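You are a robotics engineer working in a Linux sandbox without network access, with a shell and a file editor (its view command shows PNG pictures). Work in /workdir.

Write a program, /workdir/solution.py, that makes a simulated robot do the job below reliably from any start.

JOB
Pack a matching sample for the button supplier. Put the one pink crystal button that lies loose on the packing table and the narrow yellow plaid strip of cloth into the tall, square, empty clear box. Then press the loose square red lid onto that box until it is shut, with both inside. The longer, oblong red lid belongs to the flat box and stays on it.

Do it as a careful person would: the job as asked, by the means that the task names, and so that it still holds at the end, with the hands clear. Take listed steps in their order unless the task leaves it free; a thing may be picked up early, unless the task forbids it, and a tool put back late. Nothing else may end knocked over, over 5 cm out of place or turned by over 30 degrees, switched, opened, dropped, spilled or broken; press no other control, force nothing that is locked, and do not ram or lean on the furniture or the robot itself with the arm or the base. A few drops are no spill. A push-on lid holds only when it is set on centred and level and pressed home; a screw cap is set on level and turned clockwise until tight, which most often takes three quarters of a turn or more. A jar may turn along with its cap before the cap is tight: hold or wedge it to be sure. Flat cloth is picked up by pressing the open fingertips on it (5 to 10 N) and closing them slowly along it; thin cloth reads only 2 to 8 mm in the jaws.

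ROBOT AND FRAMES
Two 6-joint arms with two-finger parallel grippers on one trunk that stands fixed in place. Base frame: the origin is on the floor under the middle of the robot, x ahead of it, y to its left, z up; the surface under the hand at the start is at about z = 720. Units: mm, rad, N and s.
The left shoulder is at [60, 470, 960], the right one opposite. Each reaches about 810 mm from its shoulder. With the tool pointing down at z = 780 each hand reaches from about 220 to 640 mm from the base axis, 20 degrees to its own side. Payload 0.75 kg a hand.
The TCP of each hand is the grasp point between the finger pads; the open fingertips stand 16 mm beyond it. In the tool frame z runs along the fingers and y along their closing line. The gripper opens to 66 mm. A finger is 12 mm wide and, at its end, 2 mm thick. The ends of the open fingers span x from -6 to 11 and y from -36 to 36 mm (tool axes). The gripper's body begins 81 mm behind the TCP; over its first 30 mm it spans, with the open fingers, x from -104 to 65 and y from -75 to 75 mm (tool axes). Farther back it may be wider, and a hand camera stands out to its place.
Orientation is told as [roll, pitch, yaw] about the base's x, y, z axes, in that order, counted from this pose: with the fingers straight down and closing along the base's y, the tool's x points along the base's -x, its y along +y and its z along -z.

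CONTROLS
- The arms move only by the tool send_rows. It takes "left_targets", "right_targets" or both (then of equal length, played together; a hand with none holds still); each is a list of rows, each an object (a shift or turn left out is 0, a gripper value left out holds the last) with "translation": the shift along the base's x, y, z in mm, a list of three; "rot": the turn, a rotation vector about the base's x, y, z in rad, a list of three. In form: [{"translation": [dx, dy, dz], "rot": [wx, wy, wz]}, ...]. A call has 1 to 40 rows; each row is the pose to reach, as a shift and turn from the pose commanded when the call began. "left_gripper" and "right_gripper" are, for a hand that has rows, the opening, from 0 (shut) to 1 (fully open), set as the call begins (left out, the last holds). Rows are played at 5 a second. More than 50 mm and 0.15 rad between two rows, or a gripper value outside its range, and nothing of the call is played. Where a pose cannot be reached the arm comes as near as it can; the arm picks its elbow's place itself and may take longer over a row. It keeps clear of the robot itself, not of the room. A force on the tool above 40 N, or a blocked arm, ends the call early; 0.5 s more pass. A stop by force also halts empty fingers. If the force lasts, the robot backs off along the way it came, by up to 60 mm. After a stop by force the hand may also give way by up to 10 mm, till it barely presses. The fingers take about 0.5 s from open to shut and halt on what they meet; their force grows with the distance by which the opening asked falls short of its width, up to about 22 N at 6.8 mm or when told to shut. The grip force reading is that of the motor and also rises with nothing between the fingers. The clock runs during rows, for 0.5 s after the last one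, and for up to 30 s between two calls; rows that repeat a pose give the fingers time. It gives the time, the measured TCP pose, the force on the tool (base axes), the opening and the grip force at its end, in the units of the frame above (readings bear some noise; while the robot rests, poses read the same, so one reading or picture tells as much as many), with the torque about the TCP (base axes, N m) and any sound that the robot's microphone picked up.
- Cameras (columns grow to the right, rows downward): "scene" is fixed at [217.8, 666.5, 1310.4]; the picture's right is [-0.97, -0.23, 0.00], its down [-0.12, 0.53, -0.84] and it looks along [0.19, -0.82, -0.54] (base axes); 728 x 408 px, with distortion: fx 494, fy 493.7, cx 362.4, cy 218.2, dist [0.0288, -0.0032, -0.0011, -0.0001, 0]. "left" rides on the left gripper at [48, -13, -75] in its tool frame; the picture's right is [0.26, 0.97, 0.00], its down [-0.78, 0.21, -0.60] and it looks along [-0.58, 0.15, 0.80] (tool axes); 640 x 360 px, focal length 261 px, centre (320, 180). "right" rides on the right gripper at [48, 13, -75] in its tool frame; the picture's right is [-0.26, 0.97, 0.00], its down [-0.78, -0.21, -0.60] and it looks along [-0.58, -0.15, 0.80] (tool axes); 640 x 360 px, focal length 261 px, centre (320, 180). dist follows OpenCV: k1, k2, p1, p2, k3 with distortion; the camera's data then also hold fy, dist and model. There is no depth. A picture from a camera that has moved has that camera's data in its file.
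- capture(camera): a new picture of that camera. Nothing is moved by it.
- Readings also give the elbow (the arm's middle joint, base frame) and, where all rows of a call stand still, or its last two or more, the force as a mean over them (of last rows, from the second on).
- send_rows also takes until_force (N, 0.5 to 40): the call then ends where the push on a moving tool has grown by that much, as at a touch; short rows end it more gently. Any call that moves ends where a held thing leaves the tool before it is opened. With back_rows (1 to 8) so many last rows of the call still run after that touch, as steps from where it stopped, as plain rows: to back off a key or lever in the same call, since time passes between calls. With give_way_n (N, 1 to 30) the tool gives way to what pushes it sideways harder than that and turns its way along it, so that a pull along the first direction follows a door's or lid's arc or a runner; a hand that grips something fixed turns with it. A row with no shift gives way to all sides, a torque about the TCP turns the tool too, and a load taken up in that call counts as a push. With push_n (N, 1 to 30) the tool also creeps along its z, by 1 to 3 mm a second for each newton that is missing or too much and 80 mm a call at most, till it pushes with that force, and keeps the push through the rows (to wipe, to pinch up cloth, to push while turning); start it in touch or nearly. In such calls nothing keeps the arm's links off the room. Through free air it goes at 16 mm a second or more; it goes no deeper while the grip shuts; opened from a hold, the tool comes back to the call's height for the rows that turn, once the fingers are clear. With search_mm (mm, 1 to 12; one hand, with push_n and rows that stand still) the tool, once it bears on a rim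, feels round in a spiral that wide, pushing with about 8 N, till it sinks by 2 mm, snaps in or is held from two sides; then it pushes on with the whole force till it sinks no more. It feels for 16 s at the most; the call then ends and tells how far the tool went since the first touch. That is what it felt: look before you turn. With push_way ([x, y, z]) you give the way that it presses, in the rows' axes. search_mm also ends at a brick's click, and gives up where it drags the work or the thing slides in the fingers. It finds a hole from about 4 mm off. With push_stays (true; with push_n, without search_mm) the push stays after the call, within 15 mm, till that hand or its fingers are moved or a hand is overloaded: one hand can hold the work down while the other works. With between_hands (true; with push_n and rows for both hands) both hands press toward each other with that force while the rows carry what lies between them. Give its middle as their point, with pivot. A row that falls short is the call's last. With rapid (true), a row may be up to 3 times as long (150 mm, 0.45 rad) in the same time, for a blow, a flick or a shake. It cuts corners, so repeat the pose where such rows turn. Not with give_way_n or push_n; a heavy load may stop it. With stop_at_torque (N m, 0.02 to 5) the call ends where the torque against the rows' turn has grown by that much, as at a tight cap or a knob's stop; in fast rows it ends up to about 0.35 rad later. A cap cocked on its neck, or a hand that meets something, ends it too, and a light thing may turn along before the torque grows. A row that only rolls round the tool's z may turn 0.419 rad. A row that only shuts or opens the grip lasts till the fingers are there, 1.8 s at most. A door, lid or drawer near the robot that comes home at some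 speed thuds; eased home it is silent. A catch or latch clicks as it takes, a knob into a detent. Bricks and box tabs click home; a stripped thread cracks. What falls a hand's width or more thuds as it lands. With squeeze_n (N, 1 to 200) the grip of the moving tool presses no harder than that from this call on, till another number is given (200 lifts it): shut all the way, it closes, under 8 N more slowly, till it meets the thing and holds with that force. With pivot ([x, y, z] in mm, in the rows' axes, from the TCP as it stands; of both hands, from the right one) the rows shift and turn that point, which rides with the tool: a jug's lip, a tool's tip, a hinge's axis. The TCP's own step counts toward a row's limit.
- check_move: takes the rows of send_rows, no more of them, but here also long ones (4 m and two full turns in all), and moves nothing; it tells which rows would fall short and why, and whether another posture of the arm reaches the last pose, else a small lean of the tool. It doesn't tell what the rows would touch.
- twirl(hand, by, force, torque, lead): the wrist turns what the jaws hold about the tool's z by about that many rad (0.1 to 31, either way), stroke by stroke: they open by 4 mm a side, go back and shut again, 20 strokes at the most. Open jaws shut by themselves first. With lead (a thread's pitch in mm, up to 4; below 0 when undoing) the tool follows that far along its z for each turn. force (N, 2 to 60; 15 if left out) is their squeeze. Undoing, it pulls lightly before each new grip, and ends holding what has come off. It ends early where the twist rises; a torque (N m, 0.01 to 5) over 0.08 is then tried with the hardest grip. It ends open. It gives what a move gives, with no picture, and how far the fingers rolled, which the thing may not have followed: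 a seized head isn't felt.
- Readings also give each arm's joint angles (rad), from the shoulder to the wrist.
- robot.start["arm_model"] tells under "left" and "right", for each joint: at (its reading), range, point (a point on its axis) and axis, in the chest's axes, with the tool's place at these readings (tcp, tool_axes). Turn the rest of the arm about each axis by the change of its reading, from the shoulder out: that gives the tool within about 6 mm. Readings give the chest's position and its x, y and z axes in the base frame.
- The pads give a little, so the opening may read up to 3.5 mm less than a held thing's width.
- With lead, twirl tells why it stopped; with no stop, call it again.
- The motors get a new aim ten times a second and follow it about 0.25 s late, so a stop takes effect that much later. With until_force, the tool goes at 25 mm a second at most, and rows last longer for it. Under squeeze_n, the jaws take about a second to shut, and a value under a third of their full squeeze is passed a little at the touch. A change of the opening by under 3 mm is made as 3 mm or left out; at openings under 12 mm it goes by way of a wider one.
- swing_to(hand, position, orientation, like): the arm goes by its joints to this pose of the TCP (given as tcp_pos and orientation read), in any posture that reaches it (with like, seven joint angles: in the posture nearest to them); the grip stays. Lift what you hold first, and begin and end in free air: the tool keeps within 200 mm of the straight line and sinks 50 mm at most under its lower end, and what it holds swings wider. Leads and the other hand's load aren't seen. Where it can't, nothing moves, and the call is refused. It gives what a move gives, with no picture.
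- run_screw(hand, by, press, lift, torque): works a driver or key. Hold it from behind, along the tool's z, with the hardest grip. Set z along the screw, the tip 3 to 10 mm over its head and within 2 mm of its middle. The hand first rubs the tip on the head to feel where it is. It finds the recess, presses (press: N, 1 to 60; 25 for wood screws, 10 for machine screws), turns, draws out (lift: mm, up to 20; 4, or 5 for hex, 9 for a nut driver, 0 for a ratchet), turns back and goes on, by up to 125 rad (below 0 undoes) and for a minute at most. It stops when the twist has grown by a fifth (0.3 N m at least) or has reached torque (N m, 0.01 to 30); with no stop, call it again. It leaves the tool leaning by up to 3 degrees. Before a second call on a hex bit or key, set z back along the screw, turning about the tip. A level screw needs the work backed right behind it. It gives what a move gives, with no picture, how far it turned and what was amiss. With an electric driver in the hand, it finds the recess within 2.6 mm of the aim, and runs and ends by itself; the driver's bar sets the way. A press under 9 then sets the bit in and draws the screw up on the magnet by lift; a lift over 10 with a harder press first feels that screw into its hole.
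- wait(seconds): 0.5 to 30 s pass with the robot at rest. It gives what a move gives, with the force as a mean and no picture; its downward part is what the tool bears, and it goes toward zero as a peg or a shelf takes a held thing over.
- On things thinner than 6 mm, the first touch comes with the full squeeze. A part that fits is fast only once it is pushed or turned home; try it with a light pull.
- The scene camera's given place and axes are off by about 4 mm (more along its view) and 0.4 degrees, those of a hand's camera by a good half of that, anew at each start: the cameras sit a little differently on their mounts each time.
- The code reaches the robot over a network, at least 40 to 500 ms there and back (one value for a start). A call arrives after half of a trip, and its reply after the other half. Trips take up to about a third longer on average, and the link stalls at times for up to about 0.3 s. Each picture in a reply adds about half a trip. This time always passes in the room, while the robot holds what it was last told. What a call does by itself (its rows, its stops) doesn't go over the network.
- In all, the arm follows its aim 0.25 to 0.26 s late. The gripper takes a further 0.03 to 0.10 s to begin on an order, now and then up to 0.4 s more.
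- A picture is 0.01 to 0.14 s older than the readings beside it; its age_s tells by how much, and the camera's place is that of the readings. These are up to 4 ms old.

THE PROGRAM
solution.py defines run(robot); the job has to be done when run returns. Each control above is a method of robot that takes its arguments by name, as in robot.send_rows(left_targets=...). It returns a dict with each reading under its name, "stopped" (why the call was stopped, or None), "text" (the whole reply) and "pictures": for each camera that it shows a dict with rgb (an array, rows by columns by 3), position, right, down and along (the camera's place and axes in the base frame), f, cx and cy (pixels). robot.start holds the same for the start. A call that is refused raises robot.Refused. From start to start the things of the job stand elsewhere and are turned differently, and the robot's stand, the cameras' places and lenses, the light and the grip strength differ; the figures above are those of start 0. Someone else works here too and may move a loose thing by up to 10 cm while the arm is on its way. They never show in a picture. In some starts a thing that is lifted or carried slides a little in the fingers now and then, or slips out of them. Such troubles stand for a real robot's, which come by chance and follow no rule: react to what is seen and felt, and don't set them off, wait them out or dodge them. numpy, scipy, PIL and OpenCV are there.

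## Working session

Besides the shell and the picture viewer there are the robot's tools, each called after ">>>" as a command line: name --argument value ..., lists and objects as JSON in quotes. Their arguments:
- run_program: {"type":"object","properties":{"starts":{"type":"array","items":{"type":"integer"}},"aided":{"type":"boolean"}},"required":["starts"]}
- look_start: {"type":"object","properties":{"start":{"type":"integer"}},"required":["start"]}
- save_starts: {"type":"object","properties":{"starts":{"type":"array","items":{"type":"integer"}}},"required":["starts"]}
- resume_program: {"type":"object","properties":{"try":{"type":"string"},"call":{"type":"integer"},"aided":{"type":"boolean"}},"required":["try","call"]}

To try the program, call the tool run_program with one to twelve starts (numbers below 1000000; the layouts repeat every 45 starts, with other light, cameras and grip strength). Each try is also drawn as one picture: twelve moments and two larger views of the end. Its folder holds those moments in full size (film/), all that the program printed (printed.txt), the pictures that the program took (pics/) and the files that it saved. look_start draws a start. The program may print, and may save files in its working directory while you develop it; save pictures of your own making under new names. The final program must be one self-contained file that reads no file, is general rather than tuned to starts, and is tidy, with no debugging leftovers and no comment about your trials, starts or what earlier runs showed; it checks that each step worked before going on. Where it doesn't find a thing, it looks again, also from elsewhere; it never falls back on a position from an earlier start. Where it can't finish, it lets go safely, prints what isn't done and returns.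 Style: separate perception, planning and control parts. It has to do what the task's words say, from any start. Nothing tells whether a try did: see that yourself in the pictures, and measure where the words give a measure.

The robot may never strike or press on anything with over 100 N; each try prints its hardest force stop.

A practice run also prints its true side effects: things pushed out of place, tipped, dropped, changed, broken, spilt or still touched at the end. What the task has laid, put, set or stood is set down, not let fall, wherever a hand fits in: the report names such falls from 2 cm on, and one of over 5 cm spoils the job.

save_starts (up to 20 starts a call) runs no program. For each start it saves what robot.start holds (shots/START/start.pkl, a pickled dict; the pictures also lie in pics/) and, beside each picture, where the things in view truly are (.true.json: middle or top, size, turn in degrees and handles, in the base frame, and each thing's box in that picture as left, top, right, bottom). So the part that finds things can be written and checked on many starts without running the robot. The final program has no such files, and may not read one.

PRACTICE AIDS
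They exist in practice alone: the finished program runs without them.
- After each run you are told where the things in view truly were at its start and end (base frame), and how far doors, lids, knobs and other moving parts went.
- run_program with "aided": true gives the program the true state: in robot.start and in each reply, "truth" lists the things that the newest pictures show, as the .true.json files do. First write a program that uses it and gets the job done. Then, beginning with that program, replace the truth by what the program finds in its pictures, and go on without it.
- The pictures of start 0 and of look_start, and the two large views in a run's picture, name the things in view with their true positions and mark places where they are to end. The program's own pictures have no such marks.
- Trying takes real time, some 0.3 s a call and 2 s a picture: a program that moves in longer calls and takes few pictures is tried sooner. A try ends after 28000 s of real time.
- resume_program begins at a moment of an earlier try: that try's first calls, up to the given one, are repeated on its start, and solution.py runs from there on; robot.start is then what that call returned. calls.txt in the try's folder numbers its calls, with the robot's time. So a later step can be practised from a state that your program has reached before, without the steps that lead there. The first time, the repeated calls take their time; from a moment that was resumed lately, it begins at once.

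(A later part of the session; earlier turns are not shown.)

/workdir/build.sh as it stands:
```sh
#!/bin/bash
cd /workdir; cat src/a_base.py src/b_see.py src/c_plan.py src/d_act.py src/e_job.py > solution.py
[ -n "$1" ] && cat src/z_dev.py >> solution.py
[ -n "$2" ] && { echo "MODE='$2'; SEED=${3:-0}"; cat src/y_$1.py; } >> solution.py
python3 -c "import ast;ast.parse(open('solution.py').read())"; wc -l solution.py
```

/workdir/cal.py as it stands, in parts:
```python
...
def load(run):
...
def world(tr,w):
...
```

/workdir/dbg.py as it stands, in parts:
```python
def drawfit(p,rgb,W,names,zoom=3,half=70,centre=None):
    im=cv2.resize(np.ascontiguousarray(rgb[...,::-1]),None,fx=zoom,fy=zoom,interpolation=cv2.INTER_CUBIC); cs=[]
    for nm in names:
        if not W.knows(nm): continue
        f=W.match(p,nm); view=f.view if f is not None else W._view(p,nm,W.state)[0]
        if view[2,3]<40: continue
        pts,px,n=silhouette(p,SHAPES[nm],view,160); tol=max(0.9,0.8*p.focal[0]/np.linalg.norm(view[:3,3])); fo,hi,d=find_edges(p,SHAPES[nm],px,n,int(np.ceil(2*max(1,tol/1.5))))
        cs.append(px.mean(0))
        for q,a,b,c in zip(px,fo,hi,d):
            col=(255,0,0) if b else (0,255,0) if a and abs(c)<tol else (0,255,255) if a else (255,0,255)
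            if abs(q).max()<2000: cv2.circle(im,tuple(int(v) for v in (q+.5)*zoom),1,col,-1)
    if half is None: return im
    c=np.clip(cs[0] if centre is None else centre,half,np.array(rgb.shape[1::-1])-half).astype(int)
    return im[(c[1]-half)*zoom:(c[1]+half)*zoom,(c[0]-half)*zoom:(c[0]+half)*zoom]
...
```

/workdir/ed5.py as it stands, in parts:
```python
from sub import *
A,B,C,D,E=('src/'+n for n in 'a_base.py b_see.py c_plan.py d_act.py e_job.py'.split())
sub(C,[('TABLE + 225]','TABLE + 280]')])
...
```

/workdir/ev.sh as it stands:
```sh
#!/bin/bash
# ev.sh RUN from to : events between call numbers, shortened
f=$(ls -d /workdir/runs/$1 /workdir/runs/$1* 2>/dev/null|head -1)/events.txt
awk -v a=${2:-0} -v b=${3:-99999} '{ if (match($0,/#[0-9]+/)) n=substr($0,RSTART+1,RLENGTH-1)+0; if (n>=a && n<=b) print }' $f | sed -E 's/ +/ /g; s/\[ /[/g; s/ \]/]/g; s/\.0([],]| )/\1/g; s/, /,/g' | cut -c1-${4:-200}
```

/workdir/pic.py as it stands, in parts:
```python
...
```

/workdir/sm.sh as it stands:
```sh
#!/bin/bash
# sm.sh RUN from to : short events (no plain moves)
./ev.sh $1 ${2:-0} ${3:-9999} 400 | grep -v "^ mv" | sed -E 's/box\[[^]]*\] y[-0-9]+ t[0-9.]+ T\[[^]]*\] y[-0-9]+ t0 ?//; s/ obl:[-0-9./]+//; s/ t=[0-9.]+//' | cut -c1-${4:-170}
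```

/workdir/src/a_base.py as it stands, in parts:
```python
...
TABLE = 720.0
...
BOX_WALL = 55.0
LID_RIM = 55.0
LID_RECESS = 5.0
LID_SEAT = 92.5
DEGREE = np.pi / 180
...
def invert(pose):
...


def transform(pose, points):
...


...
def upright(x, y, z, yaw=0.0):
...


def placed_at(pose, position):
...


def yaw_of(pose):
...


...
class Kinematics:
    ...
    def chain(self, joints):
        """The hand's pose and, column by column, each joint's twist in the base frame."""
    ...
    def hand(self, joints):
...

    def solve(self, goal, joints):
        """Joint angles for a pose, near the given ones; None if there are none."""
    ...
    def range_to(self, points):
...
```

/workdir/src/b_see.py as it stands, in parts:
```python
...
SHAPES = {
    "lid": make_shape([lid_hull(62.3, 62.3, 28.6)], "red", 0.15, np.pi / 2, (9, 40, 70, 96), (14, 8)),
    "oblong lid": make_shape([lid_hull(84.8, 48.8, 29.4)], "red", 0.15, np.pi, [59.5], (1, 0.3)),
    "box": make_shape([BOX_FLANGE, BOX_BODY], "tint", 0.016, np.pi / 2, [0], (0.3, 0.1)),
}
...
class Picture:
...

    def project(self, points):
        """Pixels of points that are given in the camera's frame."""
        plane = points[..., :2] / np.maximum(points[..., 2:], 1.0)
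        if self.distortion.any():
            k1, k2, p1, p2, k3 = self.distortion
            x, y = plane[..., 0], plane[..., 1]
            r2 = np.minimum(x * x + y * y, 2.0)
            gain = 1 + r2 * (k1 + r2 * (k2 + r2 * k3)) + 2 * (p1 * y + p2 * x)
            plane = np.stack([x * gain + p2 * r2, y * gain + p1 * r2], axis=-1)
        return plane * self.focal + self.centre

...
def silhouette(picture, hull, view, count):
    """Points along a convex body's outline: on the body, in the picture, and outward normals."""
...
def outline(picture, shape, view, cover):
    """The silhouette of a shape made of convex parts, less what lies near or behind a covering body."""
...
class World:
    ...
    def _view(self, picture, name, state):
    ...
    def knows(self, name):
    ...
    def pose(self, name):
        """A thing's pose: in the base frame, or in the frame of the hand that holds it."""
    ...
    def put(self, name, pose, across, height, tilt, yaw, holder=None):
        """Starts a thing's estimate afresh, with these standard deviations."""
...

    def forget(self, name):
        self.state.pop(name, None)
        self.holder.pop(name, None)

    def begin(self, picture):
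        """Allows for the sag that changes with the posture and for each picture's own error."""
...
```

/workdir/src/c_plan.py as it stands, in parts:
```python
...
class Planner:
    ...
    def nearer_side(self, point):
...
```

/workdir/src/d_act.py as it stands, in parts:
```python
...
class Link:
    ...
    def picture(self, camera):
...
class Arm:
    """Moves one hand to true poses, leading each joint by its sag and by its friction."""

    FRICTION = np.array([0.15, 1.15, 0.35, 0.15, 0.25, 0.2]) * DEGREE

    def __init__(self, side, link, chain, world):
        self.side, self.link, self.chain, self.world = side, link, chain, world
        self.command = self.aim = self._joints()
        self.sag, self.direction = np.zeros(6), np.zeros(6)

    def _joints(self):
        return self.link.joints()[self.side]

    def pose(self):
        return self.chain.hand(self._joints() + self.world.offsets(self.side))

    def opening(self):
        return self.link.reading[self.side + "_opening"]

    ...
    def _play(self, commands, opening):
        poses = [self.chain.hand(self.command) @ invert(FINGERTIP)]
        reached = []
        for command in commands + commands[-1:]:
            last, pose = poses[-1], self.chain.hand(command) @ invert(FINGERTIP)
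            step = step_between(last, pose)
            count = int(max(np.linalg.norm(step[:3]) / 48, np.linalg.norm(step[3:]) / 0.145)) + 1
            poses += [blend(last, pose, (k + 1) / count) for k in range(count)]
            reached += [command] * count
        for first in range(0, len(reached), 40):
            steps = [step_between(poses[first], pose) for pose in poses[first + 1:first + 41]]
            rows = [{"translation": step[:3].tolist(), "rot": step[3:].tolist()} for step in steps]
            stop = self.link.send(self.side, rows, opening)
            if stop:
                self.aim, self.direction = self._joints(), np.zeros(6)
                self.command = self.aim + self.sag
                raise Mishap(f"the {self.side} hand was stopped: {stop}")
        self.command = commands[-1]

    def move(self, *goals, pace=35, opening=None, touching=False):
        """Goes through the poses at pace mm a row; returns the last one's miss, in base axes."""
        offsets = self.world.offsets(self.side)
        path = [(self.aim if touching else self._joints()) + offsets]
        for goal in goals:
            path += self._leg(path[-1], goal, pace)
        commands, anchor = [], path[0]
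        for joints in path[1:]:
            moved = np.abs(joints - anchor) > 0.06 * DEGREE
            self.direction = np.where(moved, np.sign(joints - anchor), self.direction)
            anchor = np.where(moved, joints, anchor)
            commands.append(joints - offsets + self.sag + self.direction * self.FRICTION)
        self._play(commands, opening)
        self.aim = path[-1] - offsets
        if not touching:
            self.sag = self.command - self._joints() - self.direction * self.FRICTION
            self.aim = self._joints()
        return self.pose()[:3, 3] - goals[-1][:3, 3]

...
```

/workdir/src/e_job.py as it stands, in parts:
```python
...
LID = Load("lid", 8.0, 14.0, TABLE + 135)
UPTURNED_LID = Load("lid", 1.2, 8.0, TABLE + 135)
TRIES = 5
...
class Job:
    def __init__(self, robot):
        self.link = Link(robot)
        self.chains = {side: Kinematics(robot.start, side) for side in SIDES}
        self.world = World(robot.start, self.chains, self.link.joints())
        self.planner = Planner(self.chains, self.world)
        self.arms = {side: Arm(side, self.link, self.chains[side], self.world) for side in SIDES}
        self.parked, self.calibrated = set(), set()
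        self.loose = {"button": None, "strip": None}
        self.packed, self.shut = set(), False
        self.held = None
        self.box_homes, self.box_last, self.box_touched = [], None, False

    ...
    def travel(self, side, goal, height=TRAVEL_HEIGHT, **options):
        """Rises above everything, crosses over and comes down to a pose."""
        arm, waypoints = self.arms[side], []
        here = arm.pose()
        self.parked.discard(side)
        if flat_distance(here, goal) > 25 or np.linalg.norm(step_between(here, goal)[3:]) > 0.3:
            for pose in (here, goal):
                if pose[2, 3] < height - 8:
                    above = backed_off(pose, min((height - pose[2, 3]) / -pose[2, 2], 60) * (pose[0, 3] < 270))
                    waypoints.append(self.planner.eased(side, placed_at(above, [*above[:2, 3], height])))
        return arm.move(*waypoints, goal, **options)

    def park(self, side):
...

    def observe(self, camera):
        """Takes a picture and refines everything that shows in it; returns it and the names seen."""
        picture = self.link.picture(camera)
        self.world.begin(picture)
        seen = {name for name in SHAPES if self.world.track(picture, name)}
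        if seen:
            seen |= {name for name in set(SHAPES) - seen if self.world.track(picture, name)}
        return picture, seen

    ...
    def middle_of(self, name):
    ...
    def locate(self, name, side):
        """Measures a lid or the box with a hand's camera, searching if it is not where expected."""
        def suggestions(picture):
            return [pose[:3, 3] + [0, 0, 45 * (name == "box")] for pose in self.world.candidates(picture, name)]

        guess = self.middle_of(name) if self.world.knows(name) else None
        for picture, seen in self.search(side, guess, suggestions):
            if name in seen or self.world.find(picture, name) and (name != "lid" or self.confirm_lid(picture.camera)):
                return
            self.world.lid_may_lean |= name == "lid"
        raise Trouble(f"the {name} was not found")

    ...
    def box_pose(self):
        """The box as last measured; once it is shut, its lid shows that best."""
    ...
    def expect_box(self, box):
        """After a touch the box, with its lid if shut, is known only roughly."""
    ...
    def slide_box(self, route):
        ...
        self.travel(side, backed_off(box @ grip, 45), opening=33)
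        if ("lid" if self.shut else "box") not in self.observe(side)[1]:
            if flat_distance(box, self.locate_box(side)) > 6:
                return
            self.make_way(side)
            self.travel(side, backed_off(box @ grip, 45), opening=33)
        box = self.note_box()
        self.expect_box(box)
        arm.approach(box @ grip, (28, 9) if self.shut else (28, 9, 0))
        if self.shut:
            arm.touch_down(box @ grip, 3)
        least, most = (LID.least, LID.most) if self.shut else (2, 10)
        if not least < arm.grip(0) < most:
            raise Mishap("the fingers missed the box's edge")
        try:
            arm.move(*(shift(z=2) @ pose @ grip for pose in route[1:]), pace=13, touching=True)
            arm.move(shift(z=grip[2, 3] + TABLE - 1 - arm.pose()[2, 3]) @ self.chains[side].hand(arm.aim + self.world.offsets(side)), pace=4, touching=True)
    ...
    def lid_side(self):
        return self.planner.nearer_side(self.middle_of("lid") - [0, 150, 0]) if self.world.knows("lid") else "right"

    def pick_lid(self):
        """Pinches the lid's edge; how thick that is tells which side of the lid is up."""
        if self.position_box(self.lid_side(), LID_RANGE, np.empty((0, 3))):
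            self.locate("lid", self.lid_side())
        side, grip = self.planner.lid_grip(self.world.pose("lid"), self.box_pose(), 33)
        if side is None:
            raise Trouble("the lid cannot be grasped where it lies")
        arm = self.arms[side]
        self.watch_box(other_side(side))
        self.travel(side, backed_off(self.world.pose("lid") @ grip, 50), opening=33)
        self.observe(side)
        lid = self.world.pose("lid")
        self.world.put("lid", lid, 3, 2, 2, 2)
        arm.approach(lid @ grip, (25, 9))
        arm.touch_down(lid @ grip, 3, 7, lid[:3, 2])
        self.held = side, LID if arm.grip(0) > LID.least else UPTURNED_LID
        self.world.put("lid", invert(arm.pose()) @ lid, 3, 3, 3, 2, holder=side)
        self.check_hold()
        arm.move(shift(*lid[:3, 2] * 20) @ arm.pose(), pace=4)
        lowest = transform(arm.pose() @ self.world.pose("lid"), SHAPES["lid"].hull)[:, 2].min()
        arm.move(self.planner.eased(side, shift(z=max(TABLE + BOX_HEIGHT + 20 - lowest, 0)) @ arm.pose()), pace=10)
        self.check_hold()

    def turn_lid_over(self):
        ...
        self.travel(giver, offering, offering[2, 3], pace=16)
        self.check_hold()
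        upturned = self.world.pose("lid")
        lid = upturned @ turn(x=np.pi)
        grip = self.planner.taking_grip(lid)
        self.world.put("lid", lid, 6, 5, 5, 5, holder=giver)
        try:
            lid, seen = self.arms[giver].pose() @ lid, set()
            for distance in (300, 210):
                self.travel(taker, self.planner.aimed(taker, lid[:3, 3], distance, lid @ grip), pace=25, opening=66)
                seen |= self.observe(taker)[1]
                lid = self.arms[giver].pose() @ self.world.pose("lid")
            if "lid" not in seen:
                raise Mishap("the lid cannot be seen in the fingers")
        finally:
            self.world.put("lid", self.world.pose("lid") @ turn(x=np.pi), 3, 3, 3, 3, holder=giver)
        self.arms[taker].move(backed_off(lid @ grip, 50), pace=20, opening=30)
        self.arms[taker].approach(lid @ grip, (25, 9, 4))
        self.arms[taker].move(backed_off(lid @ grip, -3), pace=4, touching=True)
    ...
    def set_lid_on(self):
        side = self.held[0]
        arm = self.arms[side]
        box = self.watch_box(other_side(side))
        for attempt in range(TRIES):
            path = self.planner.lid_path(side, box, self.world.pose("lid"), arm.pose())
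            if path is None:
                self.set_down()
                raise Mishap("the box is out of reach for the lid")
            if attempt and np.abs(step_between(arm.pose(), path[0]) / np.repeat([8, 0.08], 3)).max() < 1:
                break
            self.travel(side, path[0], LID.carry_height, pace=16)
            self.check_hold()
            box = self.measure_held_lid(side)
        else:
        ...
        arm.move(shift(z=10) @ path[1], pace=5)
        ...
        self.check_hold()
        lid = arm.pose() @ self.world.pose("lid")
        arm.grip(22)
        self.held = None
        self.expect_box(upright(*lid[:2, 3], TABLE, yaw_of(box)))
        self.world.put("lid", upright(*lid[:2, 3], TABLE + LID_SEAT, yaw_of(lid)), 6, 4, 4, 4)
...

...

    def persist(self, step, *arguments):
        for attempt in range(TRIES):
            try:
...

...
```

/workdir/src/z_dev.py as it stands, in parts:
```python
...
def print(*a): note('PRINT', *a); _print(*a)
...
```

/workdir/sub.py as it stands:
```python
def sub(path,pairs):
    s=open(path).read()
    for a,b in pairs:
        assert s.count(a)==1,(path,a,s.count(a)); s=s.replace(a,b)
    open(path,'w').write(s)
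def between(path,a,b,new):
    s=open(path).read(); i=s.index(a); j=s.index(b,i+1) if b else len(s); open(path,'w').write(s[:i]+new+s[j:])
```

```bash
cd /workdir; python3 - <<'EOF'
from sub import *
sub('dbg.py',[("pts,px,n=silhouette(p,SHAPES[nm],view,160);","prior=W._view(p,nm,W.state)[0]\n        for q in outline(p,SHAPES[nm],prior,None)[1]:\n            if abs(q).max()<2000: cv2.circle(im,tuple(int(v) for v in (q+.5)*zoom),1,(255,255,255),-1)\n        pts,px,n=outline(p,SHAPES[nm],view,None);"),("int(v) for v in (q+.5)*zoom),1,col,-1)","int(v) for v in (q+.5)*zoom),2,col,-1)")])
EOF
python3 rp.py 029_start4 110 112 2>&1 | tail -3
```

```text
Trying again: the right hand was stopped: stopped in row 9 (right hand): the held thing left the tool; the commanded pose is now the measured one.
Trying again: the lid cannot be seen in the fingers.
```

View /workdir/v/rp.png

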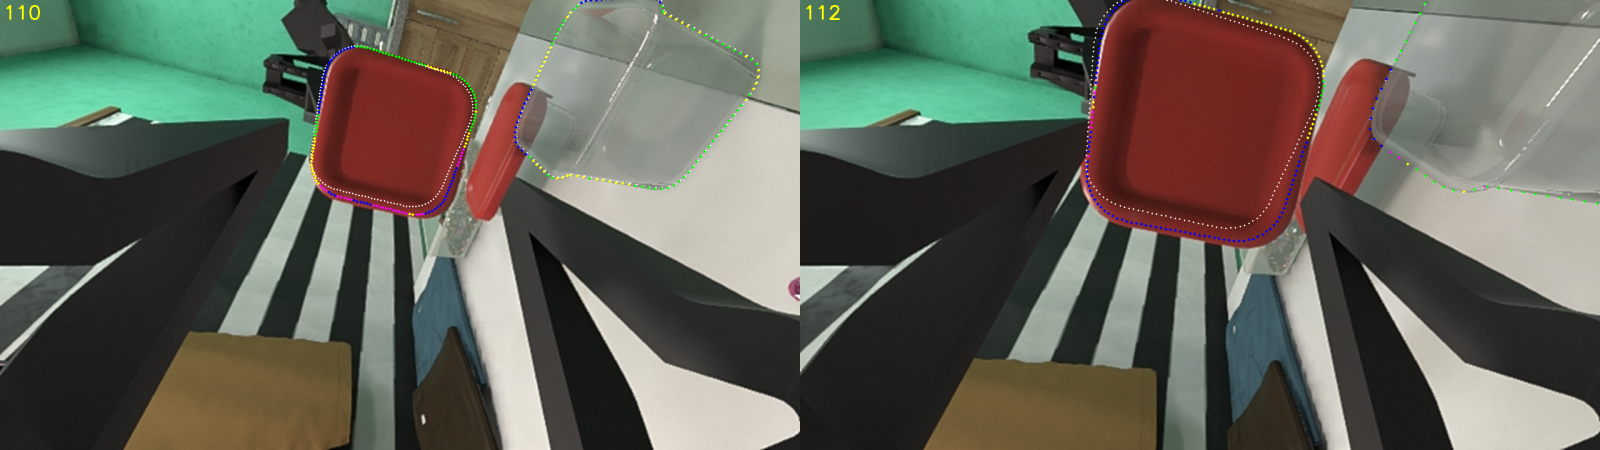

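```bash
cd /workdir; ./sm.sh 029_start5 60 | sed -n '/DROP/,$p' | head -90 | cut -c1-150;  ./sm.sh 029_start8 60 | sed -n '/DROP/,/press_lid/p' | cut -c1-150
```

```text
DROP [430. 16.3 875.3] 20.92367836426692
 grip r 30 -> 29.9
PRINT Trying again: dropped on purpose.
== recover #82
 grip r 26 -> 25.9
== close_box #83
 see #86 right lid:0.18/0.17/8 box:-
 find lid right True lid:0.89/0.87/16 lid:1.00/1.00/5 lid:0.92/0.86/12 lid:- lid:0.53/0.43/1 lid:1.00/1.00/2 [449.3 2.6 769.4]
== confirm_lid #86 right
 see #88 right lid:1.00/1.00/1 box:- lid[448.3 2.2 770.9] y-55 t33.8 T[450,1,773] y-56 t34
 see #90 right lid:1.00/1.00/1 box:- lid[448.6 2.4 771.] y-55 t33.8 T[450,1,773] y-56 t34
== pick_lid #90
== position_box #90 right
 see #92 right lid:0.76/0.69/1 box:- lid[448.5 2. 771.5] y-55 t33.7 T[450,1,773] y-56 t34
 find box right True box:0.88/0.64/0 box:0.45/0.24/4 box:0.36/0.24/0 box:0.26/0.22/0 box:0.57/0.34/0 box:0.88/0.64/0 [304. -64.5 720.]
 see #94 left lid:0.88/0.42/3 box:0.72/0.19/2
 grip l 0 -> 11.0
 !! None stopped in row 6 (left hand): the held thing left the tool; the commanded pose is now the measured one
PRINT Trying again: the left hand was stopped: stopped in row 6 (left hand): the held thing left the tool; the commanded pose is now the measured one.
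== recover #105
 grip l 26 -> 26.0
 grip l 26 -> 26.0
== close_box #109
 see #112 right lid:1.00/0.98/55 box:-
 find lid right True lid:0.69/0.41/13 lid:1.00/0.83/0 lid:0.95/0.60/8 lid:0.90/0.51/3 lid:0.83/0.56/2 lid:1.00/1.00/2 [449.1 -3.2 770.]
== confirm_lid #112 right
 see #114 right lid:1.00/1.00/0 box:- lid[447.4 -1. 771.7] y-56 t34 T[453,-5,773] y-57 t34
 see #116 right lid:1.00/1.00/1 box:0.34/0.11/6 lid[447.6 -0.8 771.6] y-56 t34 T[453,-5,773] y-57 t34
== pick_lid #116
== position_box #116 right
 see #118 right lid:0.62/0.47/0 box:0.92/0.84/4 lid[447.1 -1.1 771.6] y-56 t34.2 T[453,-5,773] y-57 t34
 see #120 left lid:0.97/0.45/1 box:0.88/0.23/2
 grip l 0 -> 10.8
== set_lid_on #131
 see #133 right lid:0.61/0.33/6 box:0.89/0.89/1 
 see #135 left lid:- box:1.00/0.16/0
 see #136 right lid:1.00/0.79/5 box:0.92/0.78/1 lid[288.9 -57.2 855.6] y-118 t20.8 T[290,-63,857] y-118 t21
 see #138 left lid:0.98/0.34/1 box:-
 see #139 right lid:0.99/0.95/1 box:0.91/0.66/1 lid[303.3 -52.3 850.9] y-22 t11.9 T[306,-56,851] y-24 t12
 grip l 22 -> 21.8
 see #145 right lid:1.00/1.00/0 box:0.82/0.33/1 lid[312.1 -79.8 811.8] y-24 t0.5 T[314,-84,813] y-25 t0
 see #148 right lid:0.99/0.99/2 box:- lid[311.4 -81. 812.4] y-24 t0.4 T[314,-84,813] y-25 t0
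== press_lid #148
 !! snap None
== restore_box #152
 see #154 right lid:0.99/0.99/1 box:- lid[306.7 -80.1 810.] y-24 t0.6 T[315,-82,811] y-25 t0
== slide_box #154
 see #157 left lid:0.86/0.86/7 box:0.62/0.12/0 lid[307.2 -80.2 809.7] y-24 t1.3 T[315,-82,811] y-25 t0
 see #159 left lid:1.00/0.31/4 box:-
 see #161 left lid:0.86/0.82/1 box:0.80/0.15/1 lid[307. -80.4 809.9] y-24 t1.5 T[315,-82,811] y-25 t0
 grip l 0 -> 10.8
 grip l 28 -> 27.7
 see #181 left lid:0.85/0.84/5 box:0.75/0.19/4 lid[563.1 32.9 810.1] y65 t0.6 T[573,28,811] y-25 t0
== slide_box #181
 see #183 left lid:0.84/0.84/4 box:0.82/0.21/4 lid[563.3 32.8 810.2] y65 t0.7 T[573,28,811] y-25 t0
 see #185 left lid:0.97/0.30/4 box:- lid[563.3 32.8 810.3] y65 t0.7 T[573,28,811] y-25 t0
 grip l 0 -> 0.0
PRINT Trying again: the fingers missed the box's edge.
== recover #190
 grip l 24 -> 24.0
== restore_box #193
 see #195 left lid:0.82/0.82/5 box:0.89/0.23/0 lid[563.4 32.6 810.7] y65 t0.5 T[573,28,811] y-25 t0
== slide_box #195
 see #197 left lid:0.84/0.84/0 box:0.96/0.25/0 lid[563.4 32.8 810.7] y65 t0.6 T[573,28,811] y-25 t0
 see #199 left lid:0.94/0.29/3 box:- lid[563.3 32.9 810.8] y65 t0.6 T[573,28,811] y-25 t0
 grip l 0 -> 10.8
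 grip l 28 -> 27.8
 see #214 left lid:0.85/0.85/2 box:0.96/0.25/1 lid[577.8 41.1 811.] y65 t0.5 T[588,36,811] y-25 t0
PRINT Done: the box is packed and shut.
cpu 13.537550070000002
DROP [349.1 15.8 881.] 23.788336691140092
 grip r 30 -> 29.8
PRINT Trying again: dropped on purpose.
== recover #76
 grip r 26 -> 25.8
== close_box #77
 see #80 right lid:0.99/0.99/9 box:0.81/0.38/3 lid[337.6 -29.9 814.3] y2 t12.2 T[340,-36,815] y-89 t14
== pick_lid #80
== position_box #80 right
 see #82 left lid:0.98/0.92/4 box:0.87/0.58/0 lid[337.5 -30. 814.4] y3 t15.4 T[340,-36,815] y-89 t14
 see #84 right lid:1.00/0.31/1 box:-
 grip r 0 -> 10.8
== set_lid_on #94
 see #96 left lid:0.91/0.77/1 box:0.13/0.11/0 lid[341.9 -33.8 857.3] y3 t15.6 T[344,-39,858] y-88 t15
 find box left True box:0.92/0.73/0 box:0.92/0.73/0 [329. 27.1 720.]
 see #98 right lid:0.78/0.17/0 box:-
 see #99 left lid:0.95/0.74/0 box:0.94/0.64/0 lid[327.3 13.3 850.1] y33 t12 T[328,9,851] y-55 t11
 grip r 22 -> 21.7
 !! snap None
 see #105 left lid:0.83/0.79/0 box:0.80/0.33/1 lid[333.7 47.3 811.5] y35 t0.8 T[336,44,813] y-55 t0
 see #108 right lid:0.99/0.99/1 box:0.95/0.17/0 lid[333. 49.8 813.1] y35 t0.7 T[336,44,813] y-55 t0
== press_lid #108
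```

```bash
cd /workdir; ./ev.sh 029_start5 93 105 200 | sed -E 's/ str [0-9]+ ?//' | cut -c1-130;  ./ev.sh 029_start5 119 131 200 | sed -E 's/ str [0-9]+ ?//' | cut -c1-130; python3 pic.py 029_start5 0.8 90 94 133
```

```text
 mv #93 l [414.2 69.9 788.2] miss [-7.9 2.7 -8.8] op 33 F [2.6,-1.8,6.3]
 see #94 left lid:0.88/0.42/3 obl:- box:0.72/0.19/2
 mv #95 l [417.7 56.5 767.4] miss [2.1 6. -1.5] op 33 F [-9.7,10,7.4]
 mv #96 l [419.9 47.9 754.] miss [-0. -1.8 -0.3] op 33 F [-9.4,10.4,7.9]
 mv #101 l [421.5 42. 744.9] miss [1.6 -0.9 2.9] op 33 F [-9.7,10.9,9.8]touch
 mv #102 l [421.8 40.9 743.2] miss [1.7 -1.3 3.9] op 33.1 F [-9.2,12.4,10.8]touch
 mv #103 l [422. 39.9 741.6] miss [2.6 -1.4 6.1] op 33.2 F [-8.8,9.7,11.4]touch
 grip l 0 -> 11.0
 !! None stopped in row 6 (left hand): the held thing left the tool; the commanded pose is now the measured one
PRINT Trying again: the left hand was stopped: stopped in row 6 (left hand): the held thing left the tool; the commanded pose is n
== recover #105 t=185.0
 grip l 26 -> 26.0
 grip l 26 -> 26.0
 mv #119 l [412.7 66.8 787.1] miss [-16.1 -3.2 -15.2] op 33 F [3.5,-1.9,5.5]
 see #120 left lid:0.97/0.45/1 obl:- box:0.88/0.23/2
 mv #121 l [416.8 53.4 766.4] miss [1.7 4.5 -3.7] op 33 F [-10.4,7.8,8.5]
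 mv #122 l [419.4 44.8 753.2] miss [-1.8 0.9 2.2] op 33 F [-9.4,10,6.8]
 mv #124 l [420.2 42.1 749.1] miss [-0.1 0.4 -1.5] op 33 F [-9,10.4,6.5]touch
 mv #127 l [421.1 38.9 744.1] miss [0.8 0.3 1.7] op 33 F [-9.4,10,8.6]touch
 mv #128 l [421.5 37.8 742.4] miss [0.7 -0.1 1.8] op 33 F [-7.9,8.9,9.8]touch
 grip l 0 -> 10.8
 mv #130 l [420. 47.8 760.7] miss [0.2 1.4 -3.] op 10.8 F [10.9,-10.2,-12.1]
 mv #131 l [420.3 49.1 851.3] miss [-3.5 -5.2 1.7] op 10.8 F [-1.3,-0.6,-10.1]
== set_lid_on #131 t=239.0
```

View /workdir/v/a.png

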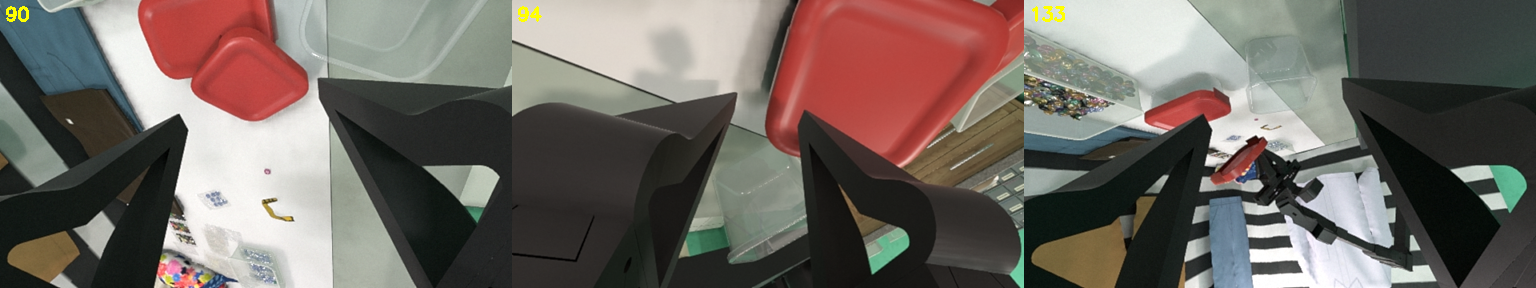

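```bash
cd /workdir; cat > ed6.py <<'EOF'
from sub import *
A,B,C,D,E=('src/'+n for n in 'a_base.py b_see.py c_plan.py d_act.py e_job.py'.split())
sub(B,[('(9, 40, 70, 96), (14, 8))','(9, 40, 70, 96), (14, 12))'),
('''    def project(self, points):
''','''    def take_dark_as_background(self):
        """For views in which no part of the robot can be in front of the lid."""
        self.blind["red"] = np.zeros_like(self.grey)

    def project(self, points):
'''),
('''    def forget(self, name):
''','''    def loosen(self, name):
        """Allows for a nudge to a thing that stands on the table."""
        if self.knows(name):
            self.put(name, self.state[name], 5, 0.5, 0.2, 3)

    def forget(self, name):
''')])
sub(E,[('''    def observe(self, camera):
''','''    def observe(self, camera, unobstructed=False):
'''),
('''        picture = self.link.picture(camera)
        self.world.begin(picture)
        seen =''','''        picture = self.link.picture(camera)
        if unobstructed:
            picture.take_dark_as_background()
        self.world.begin(picture)
        seen ='''),
('for distance in (300, 210):','for distance in (330, 260):'),
('seen |= self.observe(taker)[1]','seen |= self.observe(taker, unobstructed=True)[1]'),
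('''        guess = self.middle_of(name) if self.world.knows(name) else None
''','''        guess = self.middle_of(name) if self.world.knows(name) else self.let_go_at.get(name)
'''),
('''        self.held = None
        self.box_homes''','''        self.held, self.let_go_at = None, {}
        self.box_homes'''),
('''            lid = arm.pose() @ self.world.pose("lid")
            self.world.put("lid", upright(*lid[:2, 3], min(lid[2, 3], TABLE + LID_SEAT), yaw_of(lid)), 6, 6, 5, 5)
            self.world.lid_may_lean = True
''','''            self.let_go_at["lid"] = np.array([*(arm.pose() @ self.world.pose("lid"))[:2, 3], TABLE + 50])
            self.world.forget("lid")
            self.world.lid_may_lean = True
            self.world.loosen("oblong lid")
            self.expect_box(self.box_pose())
'''),
('''        self.held = side, LID if arm.grip(0) > LID.least else UPTURNED_LID
        self.world.put("lid", invert(arm.pose()) @ lid, 3, 3, 3, 2, holder=side)
''','''        self.held = side, LID if arm.grip(0) > LID.least else UPTURNED_LID
        if self.held[1] is UPTURNED_LID:
            grip = placed_at(grip, [*grip[:2, 3] * LID_SKIRT / LID_RIM, grip[2, 3] - 6])
        self.world.put("lid", invert(grip), 3, 3, 3, 2, holder=side)
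        self.world.loosen("oblong lid")
'''),
('''        self.world.put("lid", lid, 3, 2, 2, 2)
        arm.approach''','''        arm.approach'''),
('''        return self.planner.nearer_side(self.middle_of("lid") - [0, 150, 0]) if self.world.knows("lid") else "right"
''','''        middle = self.middle_of("lid") if self.world.knows("lid") else self.let_go_at.get("lid", np.zeros(3))
        return self.planner.nearer_side(middle - [0, 150, 0])
'''),
('''        return arm.move(*waypoints, goal, **options)
''','''        if waypoints and goal[2, 3] < height - 20:
            arm.move(*waypoints, **options)
            waypoints = []
        return arm.move(*waypoints, goal, **options)
'''),
('''    def persist(self, step, *arguments):
        for attempt in range(TRIES):''','''    def persist(self, step, *arguments):
        for attempt in range(2 * TRIES):''')])
sub(A,[('LID_RIM = 55.0\n','LID_RIM = 55.0\nLID_SKIRT = 61.0\n')])
EOF
python3 ed6.py; cat sag4.py | head -60
```

```text
import pickle,glob
exec(open('src/a_base.py').read())
np.set_printoptions(suppress=True,precision=3,linewidth=200)
G=[]
for d in sorted(glob.glob('runs/02[235]*')):
    L=pickle.load(open(d+'/log.pkl','rb')); st=L[0][2]; ch={k:Kinematics(st,k) for k in SIDES}
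    jq=lambda r,k:np.array(r[k+'_joint angles'])[Kinematics.JOINTS]
    for k in SIDES:
        tcp=ch[k].hand(jq(st,k))@invert(FINGERTIP); tcp0=tcp.copy(); S=[]; prev=jq(st,k)
        for i,(kind,kw,r) in enumerate(L):
            if kind!='send' or k+'_targets' not in kw: continue
            if r['stopped'] or 'out of reach' in r['text']: break
            rows=kw[k+'_targets']; P=[placed_at(turn(*x['rot'])@tcp,tcp[:3,3]+x['translation']) for x in rows]; tcp=P[-1]
            q=jq(r,k); pose,tw=ch[k].chain(q); c=ch[k].solve(tcp@FINGERTIP,q)
            if c is None or len(rows)<7 or pose[2,3]<845 or ch[k].stretch(pose)>565: continue
            cb=ch[k].solve(P[-6]@FINGERTIP,q)
            if cb is None: continue
            p=np.array(r[k+'_tcp_pos']); W=np.r_[r[k+'_force'],np.array(r[k+'_moment'])*1000+np.cross(p,r[k+'_force'])]; tau=tw.T@W/1000
            Ji=np.linalg.inv(adjoint(shift(*-p))@tw); M=np.eye(6); M[3:,3:]=tcp[:3,:3]@tcp0[:3,:3].T
            # gravity levers: torque of a unit weight at the wrist and at the tcp about each joint
            lev=lambda x:tw.T@np.r_[[0,0,-1],np.cross(x,[0,0,-1])]/1000
            S.append(dict(e=(c-q)/DEGREE,tau=tau,A=Ji@M/DEGREE,lw=lev(transform(pose,ch[k].WRIST)),lt=lev(p),d=(c-cb)/DEGREE,q=q,Jt=(adjoint(shift(*-pose[:3,3]))@tw)[:3]*DEGREE))
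        if len(S)>8: G.append((d[5:],k,S,st))
pickle.dump([g[:3] for g in G],open('sag.pkl','wb'))
n=len(G); rows=[];y=[]
for g,(d,k,S,st) in enumerate(G):
    for s in S:
        for j in range(6):
            x=np.zeros(6*n+24); x[6*g:6*g+6]=s['A'][j]; x[6*n+4*j:6*n+4*j+4]=[s['tau'][j],s['lw'][j],s['lt'][j],np.sin(s['q'][1])*(j==1)]; rows.append(x); y.append(s['e'][j])
X=np.array(rows); y=np.array(y); c=np.linalg.solve(X.T@X+1e-4*np.eye(X.shape[1]),X.T@y); res=(y-X@c).reshape(-1,6)
print('res',res.std(0)); print(c[6*n:].reshape(6,4))
for g,(d,k,S,st) in enumerate(G[:12]): print(d,k,c[6*g:6*g+3].round(1),c[6*g+3:6*g+6],st[k+'_orientation'],st[k+'_force'])
```

```bash
cd /workdir; sed -i "s/runs\/02\[235\]\*/runs\/02[2356789]*/" sag4.py; python3 sag4.py | head -8; cat > sag5.py <<'EOF'
import pickle,numpy as np
np.set_printoptions(suppress=True,precision=3,linewidth=200)
G=pickle.load(open('sag.pkl','rb')); P=[(a,b) for d,k,S in G for a,b in zip(S,S[1:]) if np.abs(a['d'][1:3]).min()>.4 and np.abs(b['d'][1:3]).min()>.4]
print(len(P)); F0=np.array([0.15,1.15,0.35,0.15,0.25,0.2])
de=np.array([b['e']-a['e'] for a,b in P]); old=de-np.array([F0*(np.sign(b['d'])-np.sign(a['d'])) for a,b in P]); new=old.copy()
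for j in (0,1,2,3,4):
    f=lambda s:np.array([np.sign(s['d'][j]),np.sign(s['d'][j])*abs(s['lw'][j] if j<3 else s['lt'][j]),s['lw'][j] if j<3 else s['lt'][j]])
    X=np.array([f(b)-f(a) for a,b in P]); c=np.linalg.solve(X.T@X+1e-3*np.eye(3),X.T@de[:,j]); new[:,j]=de[:,j]-X@c; print(j,c,old[:,j].std().round(2),new[:,j].std().round(2),'lever',np.percentile([a['lw'][j] for a,b in P],[5,50,95]))
for r in (old,new):
    m=np.array([b['Jt']@x for (a,b),x in zip(P,r)]); print(m.std(0),np.percentile(np.linalg.norm(m,axis=1),[50,90,99]))
EOF
python3 sag5.py
```

```text
res [0.228 0.964 0.329 0.221 0.33  0.311]
[[ -0.051   0.      0.      0.   ]
 [ -0.093  -6.557   3.613   0.521]
 [ -0.095  -2.132   0.815   0.   ]
 [ -0.001   0.418  -4.452   0.   ]
 [  0.021 -44.303  -1.229   0.   ]
 [ -1.66    7.737 -13.832   0.   ]]
022_start0 left [ 1.1  0.  -6. ] [ 0.017  0.012 -0.   ] [0.009, 0.007, -0.002] [0.3, -0.3, -1.3]
807
0 [0.088 0.    0.   ] 0.44 0.43 lever [0. 0. 0.]
1 [ 0.105  2.176 -3.305] 0.98 0.54 lever [0.234 0.434 0.537]
2 [-1.65   7.779 -0.087] 0.99 0.9 lever [0.254 0.296 0.3  ]
3 [0.059 5.717 1.54 ] 0.86 0.84 lever [-0. -0.  0.]
4 [ 0.627 -4.73  -0.046] 1.18 1.08 lever [-0. -0.  0.]
[2.771 2.479 8.01 ] [ 6.147 14.096 22.651]
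[2.355 2.435 3.032] [ 3.515  6.994 10.851]
```

```bash
cd /workdir; cat > ed7.py <<'EOF'
from sub import *
A,B,C,D,E=('src/'+n for n in 'a_base.py b_see.py c_plan.py d_act.py e_job.py'.split())
sub(D,[('''    FRICTION = np.array([0.15, 1.15, 0.35, 0.15, 0.25, 0.2]) * DEGREE

''',''),
('''        self.sag, self.direction = np.zeros(6), np.zeros(6)

''','''        self.direction = np.zeros(6)
        self.sag = -self._lead(self.command)

    def _lead(self, joints):
        """What a command must add for friction and for the arm's weight, which both grow with the reach."""
        reach = self.chain.range_to(transform(self.chain.hand(joints), self.chain.WRIST)) / 1000
        friction = np.array([0.15, 0.1 + 2.2 * reach, 0.35, 0.15, 0.25, 0.2])
        return (self.direction * friction - [0, 3.3 * reach, 0, 0, 0, 0]) * DEGREE

'''),
('self.command = self.aim + self.sag\n','self.command = self.aim + self.sag + self._lead(self.aim)\n'),
('joints - offsets + self.sag + self.direction * self.FRICTION)','joints - offsets + self.sag + self._lead(joints))'),
('''            self.sag = self.command - self._joints() - self.direction * self.FRICTION
            self.aim = self._joints()
''','''            self.aim = self._joints()
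            self.sag = self.command - self.aim - self._lead(path[-1])
''')])
EOF
python3 ed7.py; ./build.sh drop lean 0
```

```text
1880 solution.py
```

>>> run_program --starts '[3,4,9,10]' --aided true

```text
start 3: the program ran to its end; ended at 327 s after 179 calls; force stops 0; side effects: none; picture: runs/030_start3/film.png
truly, at the start (base frame, mm): crystal button middle [449.0, 107.0, 723.0], turned 98.0 degrees; tall lidded box middle [366.0, -21.0, 766.0], turned 67.0 degrees; plaid strip middle [426.0, 197.0, 721.0], its own corners [[383.0, 223.0, 721.0], [416.0, 154.0, 724.0], [451.0, 168.0, 721.0], [445.0, 204.0, 721.0]], 100% lying open; lid middle [397.0, -180.0, 791.0], turned -90.0 degrees; lid middle [440.0, -170.0, 779.0], turned 0.0 degrees; flat button box middle [440.0, -170.0, 750.0], turned 0.0 degrees; lilac crystal button middle [553.0, 187.0, 723.0], turned -6.0 degrees; lilac crystal button middle [564.0, 161.0, 723.0], turned 26.0 degrees; lilac crystal button middle [566.0, 180.0, 723.0], turned 4.0 degrees; lilac crystal button middle [567.0, 196.0, 723.0], turned -76.0 degrees; lilac crystal button middle [578.0, 168.0, 723.0], turned 86.0 degrees; small zip bag middle [584.0, 187.0, 724.0], its own corners [[532.0, 196.0, 725.0], [556.0, 142.0, 725.0], [637.0, 177.0, 722.0], [612.0, 232.0, 721.0]], 100% lying open; lilac crystal button middle [586.0, 187.0, 723.0], turned -86.0 degrees; lilac crystal button middle [581.0, 201.0, 723.0], turned -36.0 degrees; lilac crystal button middle [595.0, 175.0, 723.0], turned -28.0 degrees; square tub middle [590.0, -330.0, 754.0], turned -90.0 degrees
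truly, at the end (base frame, mm): crystal button middle [449.0, 107.0, 723.0], turned 98.0 degrees; tall lidded box middle [368.0, -24.0, 766.0], turned 67.0 degrees; plaid strip middle [426.0, 197.0, 721.0], its own corners [[383.0, 223.0, 721.0], [416.0, 154.0, 724.0], [451.0, 168.0, 721.0], [445.0, 204.0, 721.0]], 100% lying open; lilac crystal button middle [474.0, 399.0, 728.0], turned 55.0 degrees; lilac crystal button middle [475.0, 384.0, 728.0], turned 84.0 degrees; crystal button middle [473.0, 434.0, 727.0], turned -24.0 degrees; crystal button middle [474.0, 449.0, 727.0], turned -37.0 degrees; lilac crystal button middle [484.0, 374.0, 729.0], turned 42.0 degrees; lilac crystal button middle [488.0, 400.0, 730.0], turned 84.0 degrees; lilac crystal button middle [489.0, 387.0, 729.0], turned -66.0 degrees; lilac crystal button middle [472.0, 484.0, 728.0], turned -72.0 degrees; lilac crystal button middle [498.0, 376.0, 732.0], turned -13.0 degrees; narrow zip bag of seven lilac buttons middle [504.0, 388.0, 735.0], its own corners [[457.0, 411.0, 730.0], [460.0, 359.0, 729.0], [553.0, 364.0, 738.0], [549.0, 417.0, 739.0]], 100% lying open; crystal button middle [491.0, 434.0, 727.0], turned 5.0 degrees; lilac crystal button middle [501.0, 395.0, 732.0], turned -43.0 degrees; lilac crystal button middle [501.0, 430.0, 733.0], turned -53.0 degrees
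Trying again: dropped on purpose.
Trying again: the lid is not in the fingers.
Trying again: the lid is not in the fingers.
Done: the box is packed and shut.

start 4: the program ran to its end; ended at 437 s after 216 calls; force stops 0; side effects: lidded tub was pushed out of place; lidded tub/cap is still touched; picture: runs/030_start4/film.png
truly, at the start (base frame, mm): crystal button middle [377.0, 161.0, 723.0], turned 41.0 degrees; tall lidded box middle [524.0, 120.0, 766.0], turned -178.0 degrees; plaid strip middle [426.0, 247.0, 721.0], its own corners [[383.0, 273.0, 721.0], [416.0, 204.0, 724.0], [451.0, 218.0, 721.0], [445.0, 254.0, 721.0]], 100% lying open; lid middle [397.0, -130.0, 791.0], turned -90.0 degrees; lid middle [440.0, -120.0, 779.0], turned 0.0 degrees; flat button box middle [440.0, -120.0, 750.0], turned 0.0 degrees; lilac crystal button middle [553.0, 237.0, 723.0], turned -6.0 degrees; lilac crystal button middle [564.0, 211.0, 723.0], turned 26.0 degrees; lilac crystal button middle [566.0, 230.0, 723.0], turned 4.0 degrees; lilac crystal button middle [567.0, 246.0, 723.0], turned -76.0 degrees; lilac crystal button middle [484.0, 424.0, 729.0], turned 42.0 degrees; lilac crystal button middle [475.0, 434.0, 728.0], turned 84.0 degrees; lilac crystal button middle [498.0, 426.0, 732.0], turned -13.0 degrees; lilac crystal button middle [578.0, 218.0, 723.0], turned 86.0 degrees; lilac crystal button middle [581.0, 251.0, 723.0], turned -36.0 degrees; small zip bag middle [584.0, 237.0, 724.0], its own corners [[532.0, 246.0, 725.0], [556.0, 192.0, 725.0], [637.0, 227.0, 722.0], [612.0, 282.0, 721.0]], 100% lying open
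truly, at the end (base frame, mm): crystal button middle [377.0, 161.0, 723.0], turned 41.0 degrees; tall lidded box middle [340.0, 12.0, 766.0], turned -176.0 degrees; plaid strip middle [426.0, 247.0, 721.0], its own corners [[383.0, 273.0, 721.0], [416.0, 204.0, 724.0], [451.0, 218.0, 721.0], [445.0, 254.0, 721.0]], 100% lying open; lid middle [411.0, 9.0, 1063.0], turned 172.0 degrees; lid middle [440.0, -121.0, 779.0], turned 0.0 degrees; flat button box middle [440.0, -121.0, 750.0], turned 0.0 degrees; lilac crystal button middle [564.0, 211.0, 723.0], turned 26.0 degrees; lilac crystal button middle [578.0, 218.0, 723.0], turned 86.0 degrees; lilac crystal button middle [553.0, 237.0, 723.0], turned -6.0 degrees; lilac crystal button middle [566.0, 230.0, 723.0], turned 4.0 degrees; square tub middle [590.0, -280.0, 754.0], turned -90.0 degrees; lilac crystal button middle [595.0, 225.0, 723.0], turned -28.0 degrees; small zip bag middle [584.0, 237.0, 724.0], its own corners [[532.0, 246.0, 725.0], [556.0, 192.0, 725.0], [637.0, 227.0, 722.0], [612.0, 282.0, 721.0]], 100% lying open; lilac crystal button middle [567.0, 246.0, 723.0], turned -76.0 degrees; lilac crystal button middle [586.0, 237.0, 723.0], turned -86.0 degrees; lilac crystal button middle [581.0, 251.0, 723.0], turned -36.0 degrees
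Trying again: dropped on purpose.
Trying again: the right hand was stopped: stopped in row 12 (right hand): the held thing left the tool; the commanded pose is now the measured one.
Trying again: the lid is not in the fingers.
Trying again: the lid is not in the fingers.
Trying again: the right hand was stopped: stopped in row 29 (right hand): the held thing left the tool; the commanded pose is now the measured one.
instance(x, (str, Load, dict))]); return f(self, *a, **k)
                                                                                                                                                      ~^^^^^^^^^^^^^^^
  File "solution.py", line 1610, in turn_lid_over
    seen |= self.observe(taker, unobstructed=True)[1]
            ~~~~~~~~~~~~^^^^^^^^^^^^^^^^^^^^^^^^^^
  File "solution.py", line 1820, in g
    r = f(self, *a, **k); after(self, r, *a, **k); return r
                          ~~~~~^^^^^^^^^^^^^^^^^^
TypeError: _observe() got an unexpected keyword argument 'unobstructed'

start 9: the program ran to its end; ended at 226 s after 133 calls; force stops 0; side effects: none; picture: runs/030_start9/film.png
truly, at the start (base frame, mm): crystal button middle [346.0, 253.0, 723.0], turned -25.0 degrees; tall lidded box middle [329.0, 31.0, 766.0], turned 53.0 degrees; plaid strip middle [426.0, 247.0, 721.0], its own corners [[383.0, 273.0, 721.0], [416.0, 204.0, 724.0], [451.0, 218.0, 721.0], [445.0, 254.0, 721.0]], 100% lying open; lid middle [397.0, -130.0, 791.0], turned -90.0 degrees; lid middle [440.0, -120.0, 779.0], turned 0.0 degrees; flat button box middle [440.0, -120.0, 750.0], turned 0.0 degrees
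truly, at the end (base frame, mm): crystal button middle [346.0, 253.0, 723.0], turned -25.0 degrees; plaid strip middle [426.0, 247.0, 721.0], its own corners [[383.0, 273.0, 721.0], [416.0, 204.0, 724.0], [451.0, 218.0, 721.0], [445.0, 254.0, 721.0]], 100% lying open; lid middle [448.0, -116.0, 779.0], turned -2.0 degrees; lid middle [317.0, 43.0, 813.0], turned 141.0 degrees; narrow zip bag middle [581.0, 375.0, 722.0], its own corners [[541.0, 405.0, 721.0], [537.0, 350.0, 722.0], [617.0, 345.0, 723.0], [621.0, 400.0, 721.0]], 100% lying open; flat button box middle [448.0, -116.0, 750.0], turned -2.0 degrees; square tub middle [590.0, -280.0, 754.0], turned -90.0 degrees; lilac crystal button middle [553.0, 237.0, 723.0], turned -6.0 degrees; lilac crystal button middle [567.0, 246.0, 723.0], turned -76.0 degrees; lilac crystal button middle [566.0, 230.0, 723.0], turned 4.0 degrees; lilac crystal button middle [581.0, 251.0, 723.0], turned -36.0 degrees; lilac crystal button middle [564.0, 211.0, 723.0], turned 26.0 degrees; small zip bag middle [584.0, 237.0, 724.0], its own corners [[532.0, 246.0, 725.0], [556.0, 192.0, 725.0], [637.0, 227.0, 722.0], [612.0, 282.0, 721.0]], 100% lying open; medium zip bag middle [625.0, 389.0, 721.0], its own corners [[587.0, 345.0, 720.0], [653.0, 339.0, 722.0], [662.0, 430.0, 720.0], [597.0, 437.0, 720.0]], 100% lying open
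Trying again: dropped on purpose.
Trying again: the right hand cannot reach where it should go.
Done: the box is packed and shut.

start 10: the program ran to its end; ended at 306 s after 187 calls; force stops 0; side effects: lidded tub was pushed out of place; picture: runs/030_start10/film.png
truly, at the start (base frame, mm): crystal button middle [339.0, 354.0, 723.0], turned -159.0 degrees; tall lidded box middle [372.0, 72.0, 766.0], turned 99.0 degrees; plaid strip middle [426.0, 297.0, 721.0], its own corners [[383.0, 323.0, 721.0], [416.0, 254.0, 724.0], [451.0, 268.0, 721.0], [445.0, 304.0, 721.0]], 100% lying open; lid middle [397.0, -80.0, 791.0], turned -90.0 degrees; lid middle [440.0, -70.0, 779.0], turned 0.0 degrees; flat button box middle [440.0, -70.0, 750.0], turned 0.0 degrees; lilac crystal button middle [564.0, 261.0, 723.0], turned 26.0 degrees; lilac crystal button middle [553.0, 287.0, 723.0], turned -6.0 degrees; lilac crystal button middle [566.0, 280.0, 723.0], turned 4.0 degrees; lilac crystal button middle [567.0, 296.0, 723.0], turned -76.0 degrees; small zip bag middle [584.0, 287.0, 724.0], its own corners [[532.0, 296.0, 725.0], [556.0, 242.0, 725.0], [637.0, 277.0, 722.0], [612.0, 332.0, 721.0]], 100% lying open; lilac crystal button middle [586.0, 287.0, 723.0], turned -86.0 degrees; lilac crystal button middle [581.0, 301.0, 723.0], turned -36.0 degrees
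truly, at the end (base frame, mm): crystal button middle [339.0, 354.0, 723.0], turned -159.0 degrees; tall lidded box middle [313.0, 41.0, 766.0], turned 97.0 degrees; plaid strip middle [426.0, 297.0, 721.0], its own corners [[383.0, 323.0, 721.0], [416.0, 254.0, 724.0], [451.0, 268.0, 721.0], [445.0, 304.0, 721.0]], 100% lying open; lilac crystal button middle [474.0, 499.0, 728.0], turned 55.0 degrees; lilac crystal button middle [498.0, 476.0, 732.0], turned -13.0 degrees; narrow zip bag of seven lilac buttons middle [504.0, 488.0, 735.0], its own corners [[457.0, 511.0, 730.0], [460.0, 459.0, 729.0], [553.0, 464.0, 738.0], [549.0, 517.0, 739.0]], 100% lying open; lilac crystal button middle [501.0, 495.0, 732.0], turned -43.0 degrees; crystal button middle [473.0, 534.0, 727.0], turned -24.0 degrees; lilac crystal button middle [507.0, 482.0, 727.0], turned -59.0 degrees; narrow zip bag of lilac buttons and one blue middle [508.0, 488.0, 727.0], its own corners [[556.0, 464.0, 729.0], [553.0, 517.0, 729.0], [460.0, 512.0, 726.0], [463.0, 459.0, 725.0]], 100% lying open; crystal button middle [474.0, 549.0, 727.0], turned -37.0 degrees; lilac crystal button middle [501.0, 530.0, 733.0], turned -53.0 degrees; crystal button middle [509.0, 502.0, 727.0], turned 48.0 degrees; lilac crystal button middle [521.0, 479.0, 727.0], turned 77.0 degrees; narrow zip bag of eight lilac buttons middle [500.0, 542.0, 734.0], its own corners [[547.0, 518.0, 728.0], [544.0, 571.0, 729.0], [452.0, 566.0, 738.0], [455.0, 513.0, 737.0]], 100% lying open; oblong tub middle [502.0, 542.0, 745.0], turned -87.0 degrees
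Trying again: dropped on purpose.
Trying again: the lid is not in the fingers.
Trying again: the lid does not sit on the box.
Not done: the lid is not shut; the box could not be brought into reach; the box was not found.
```

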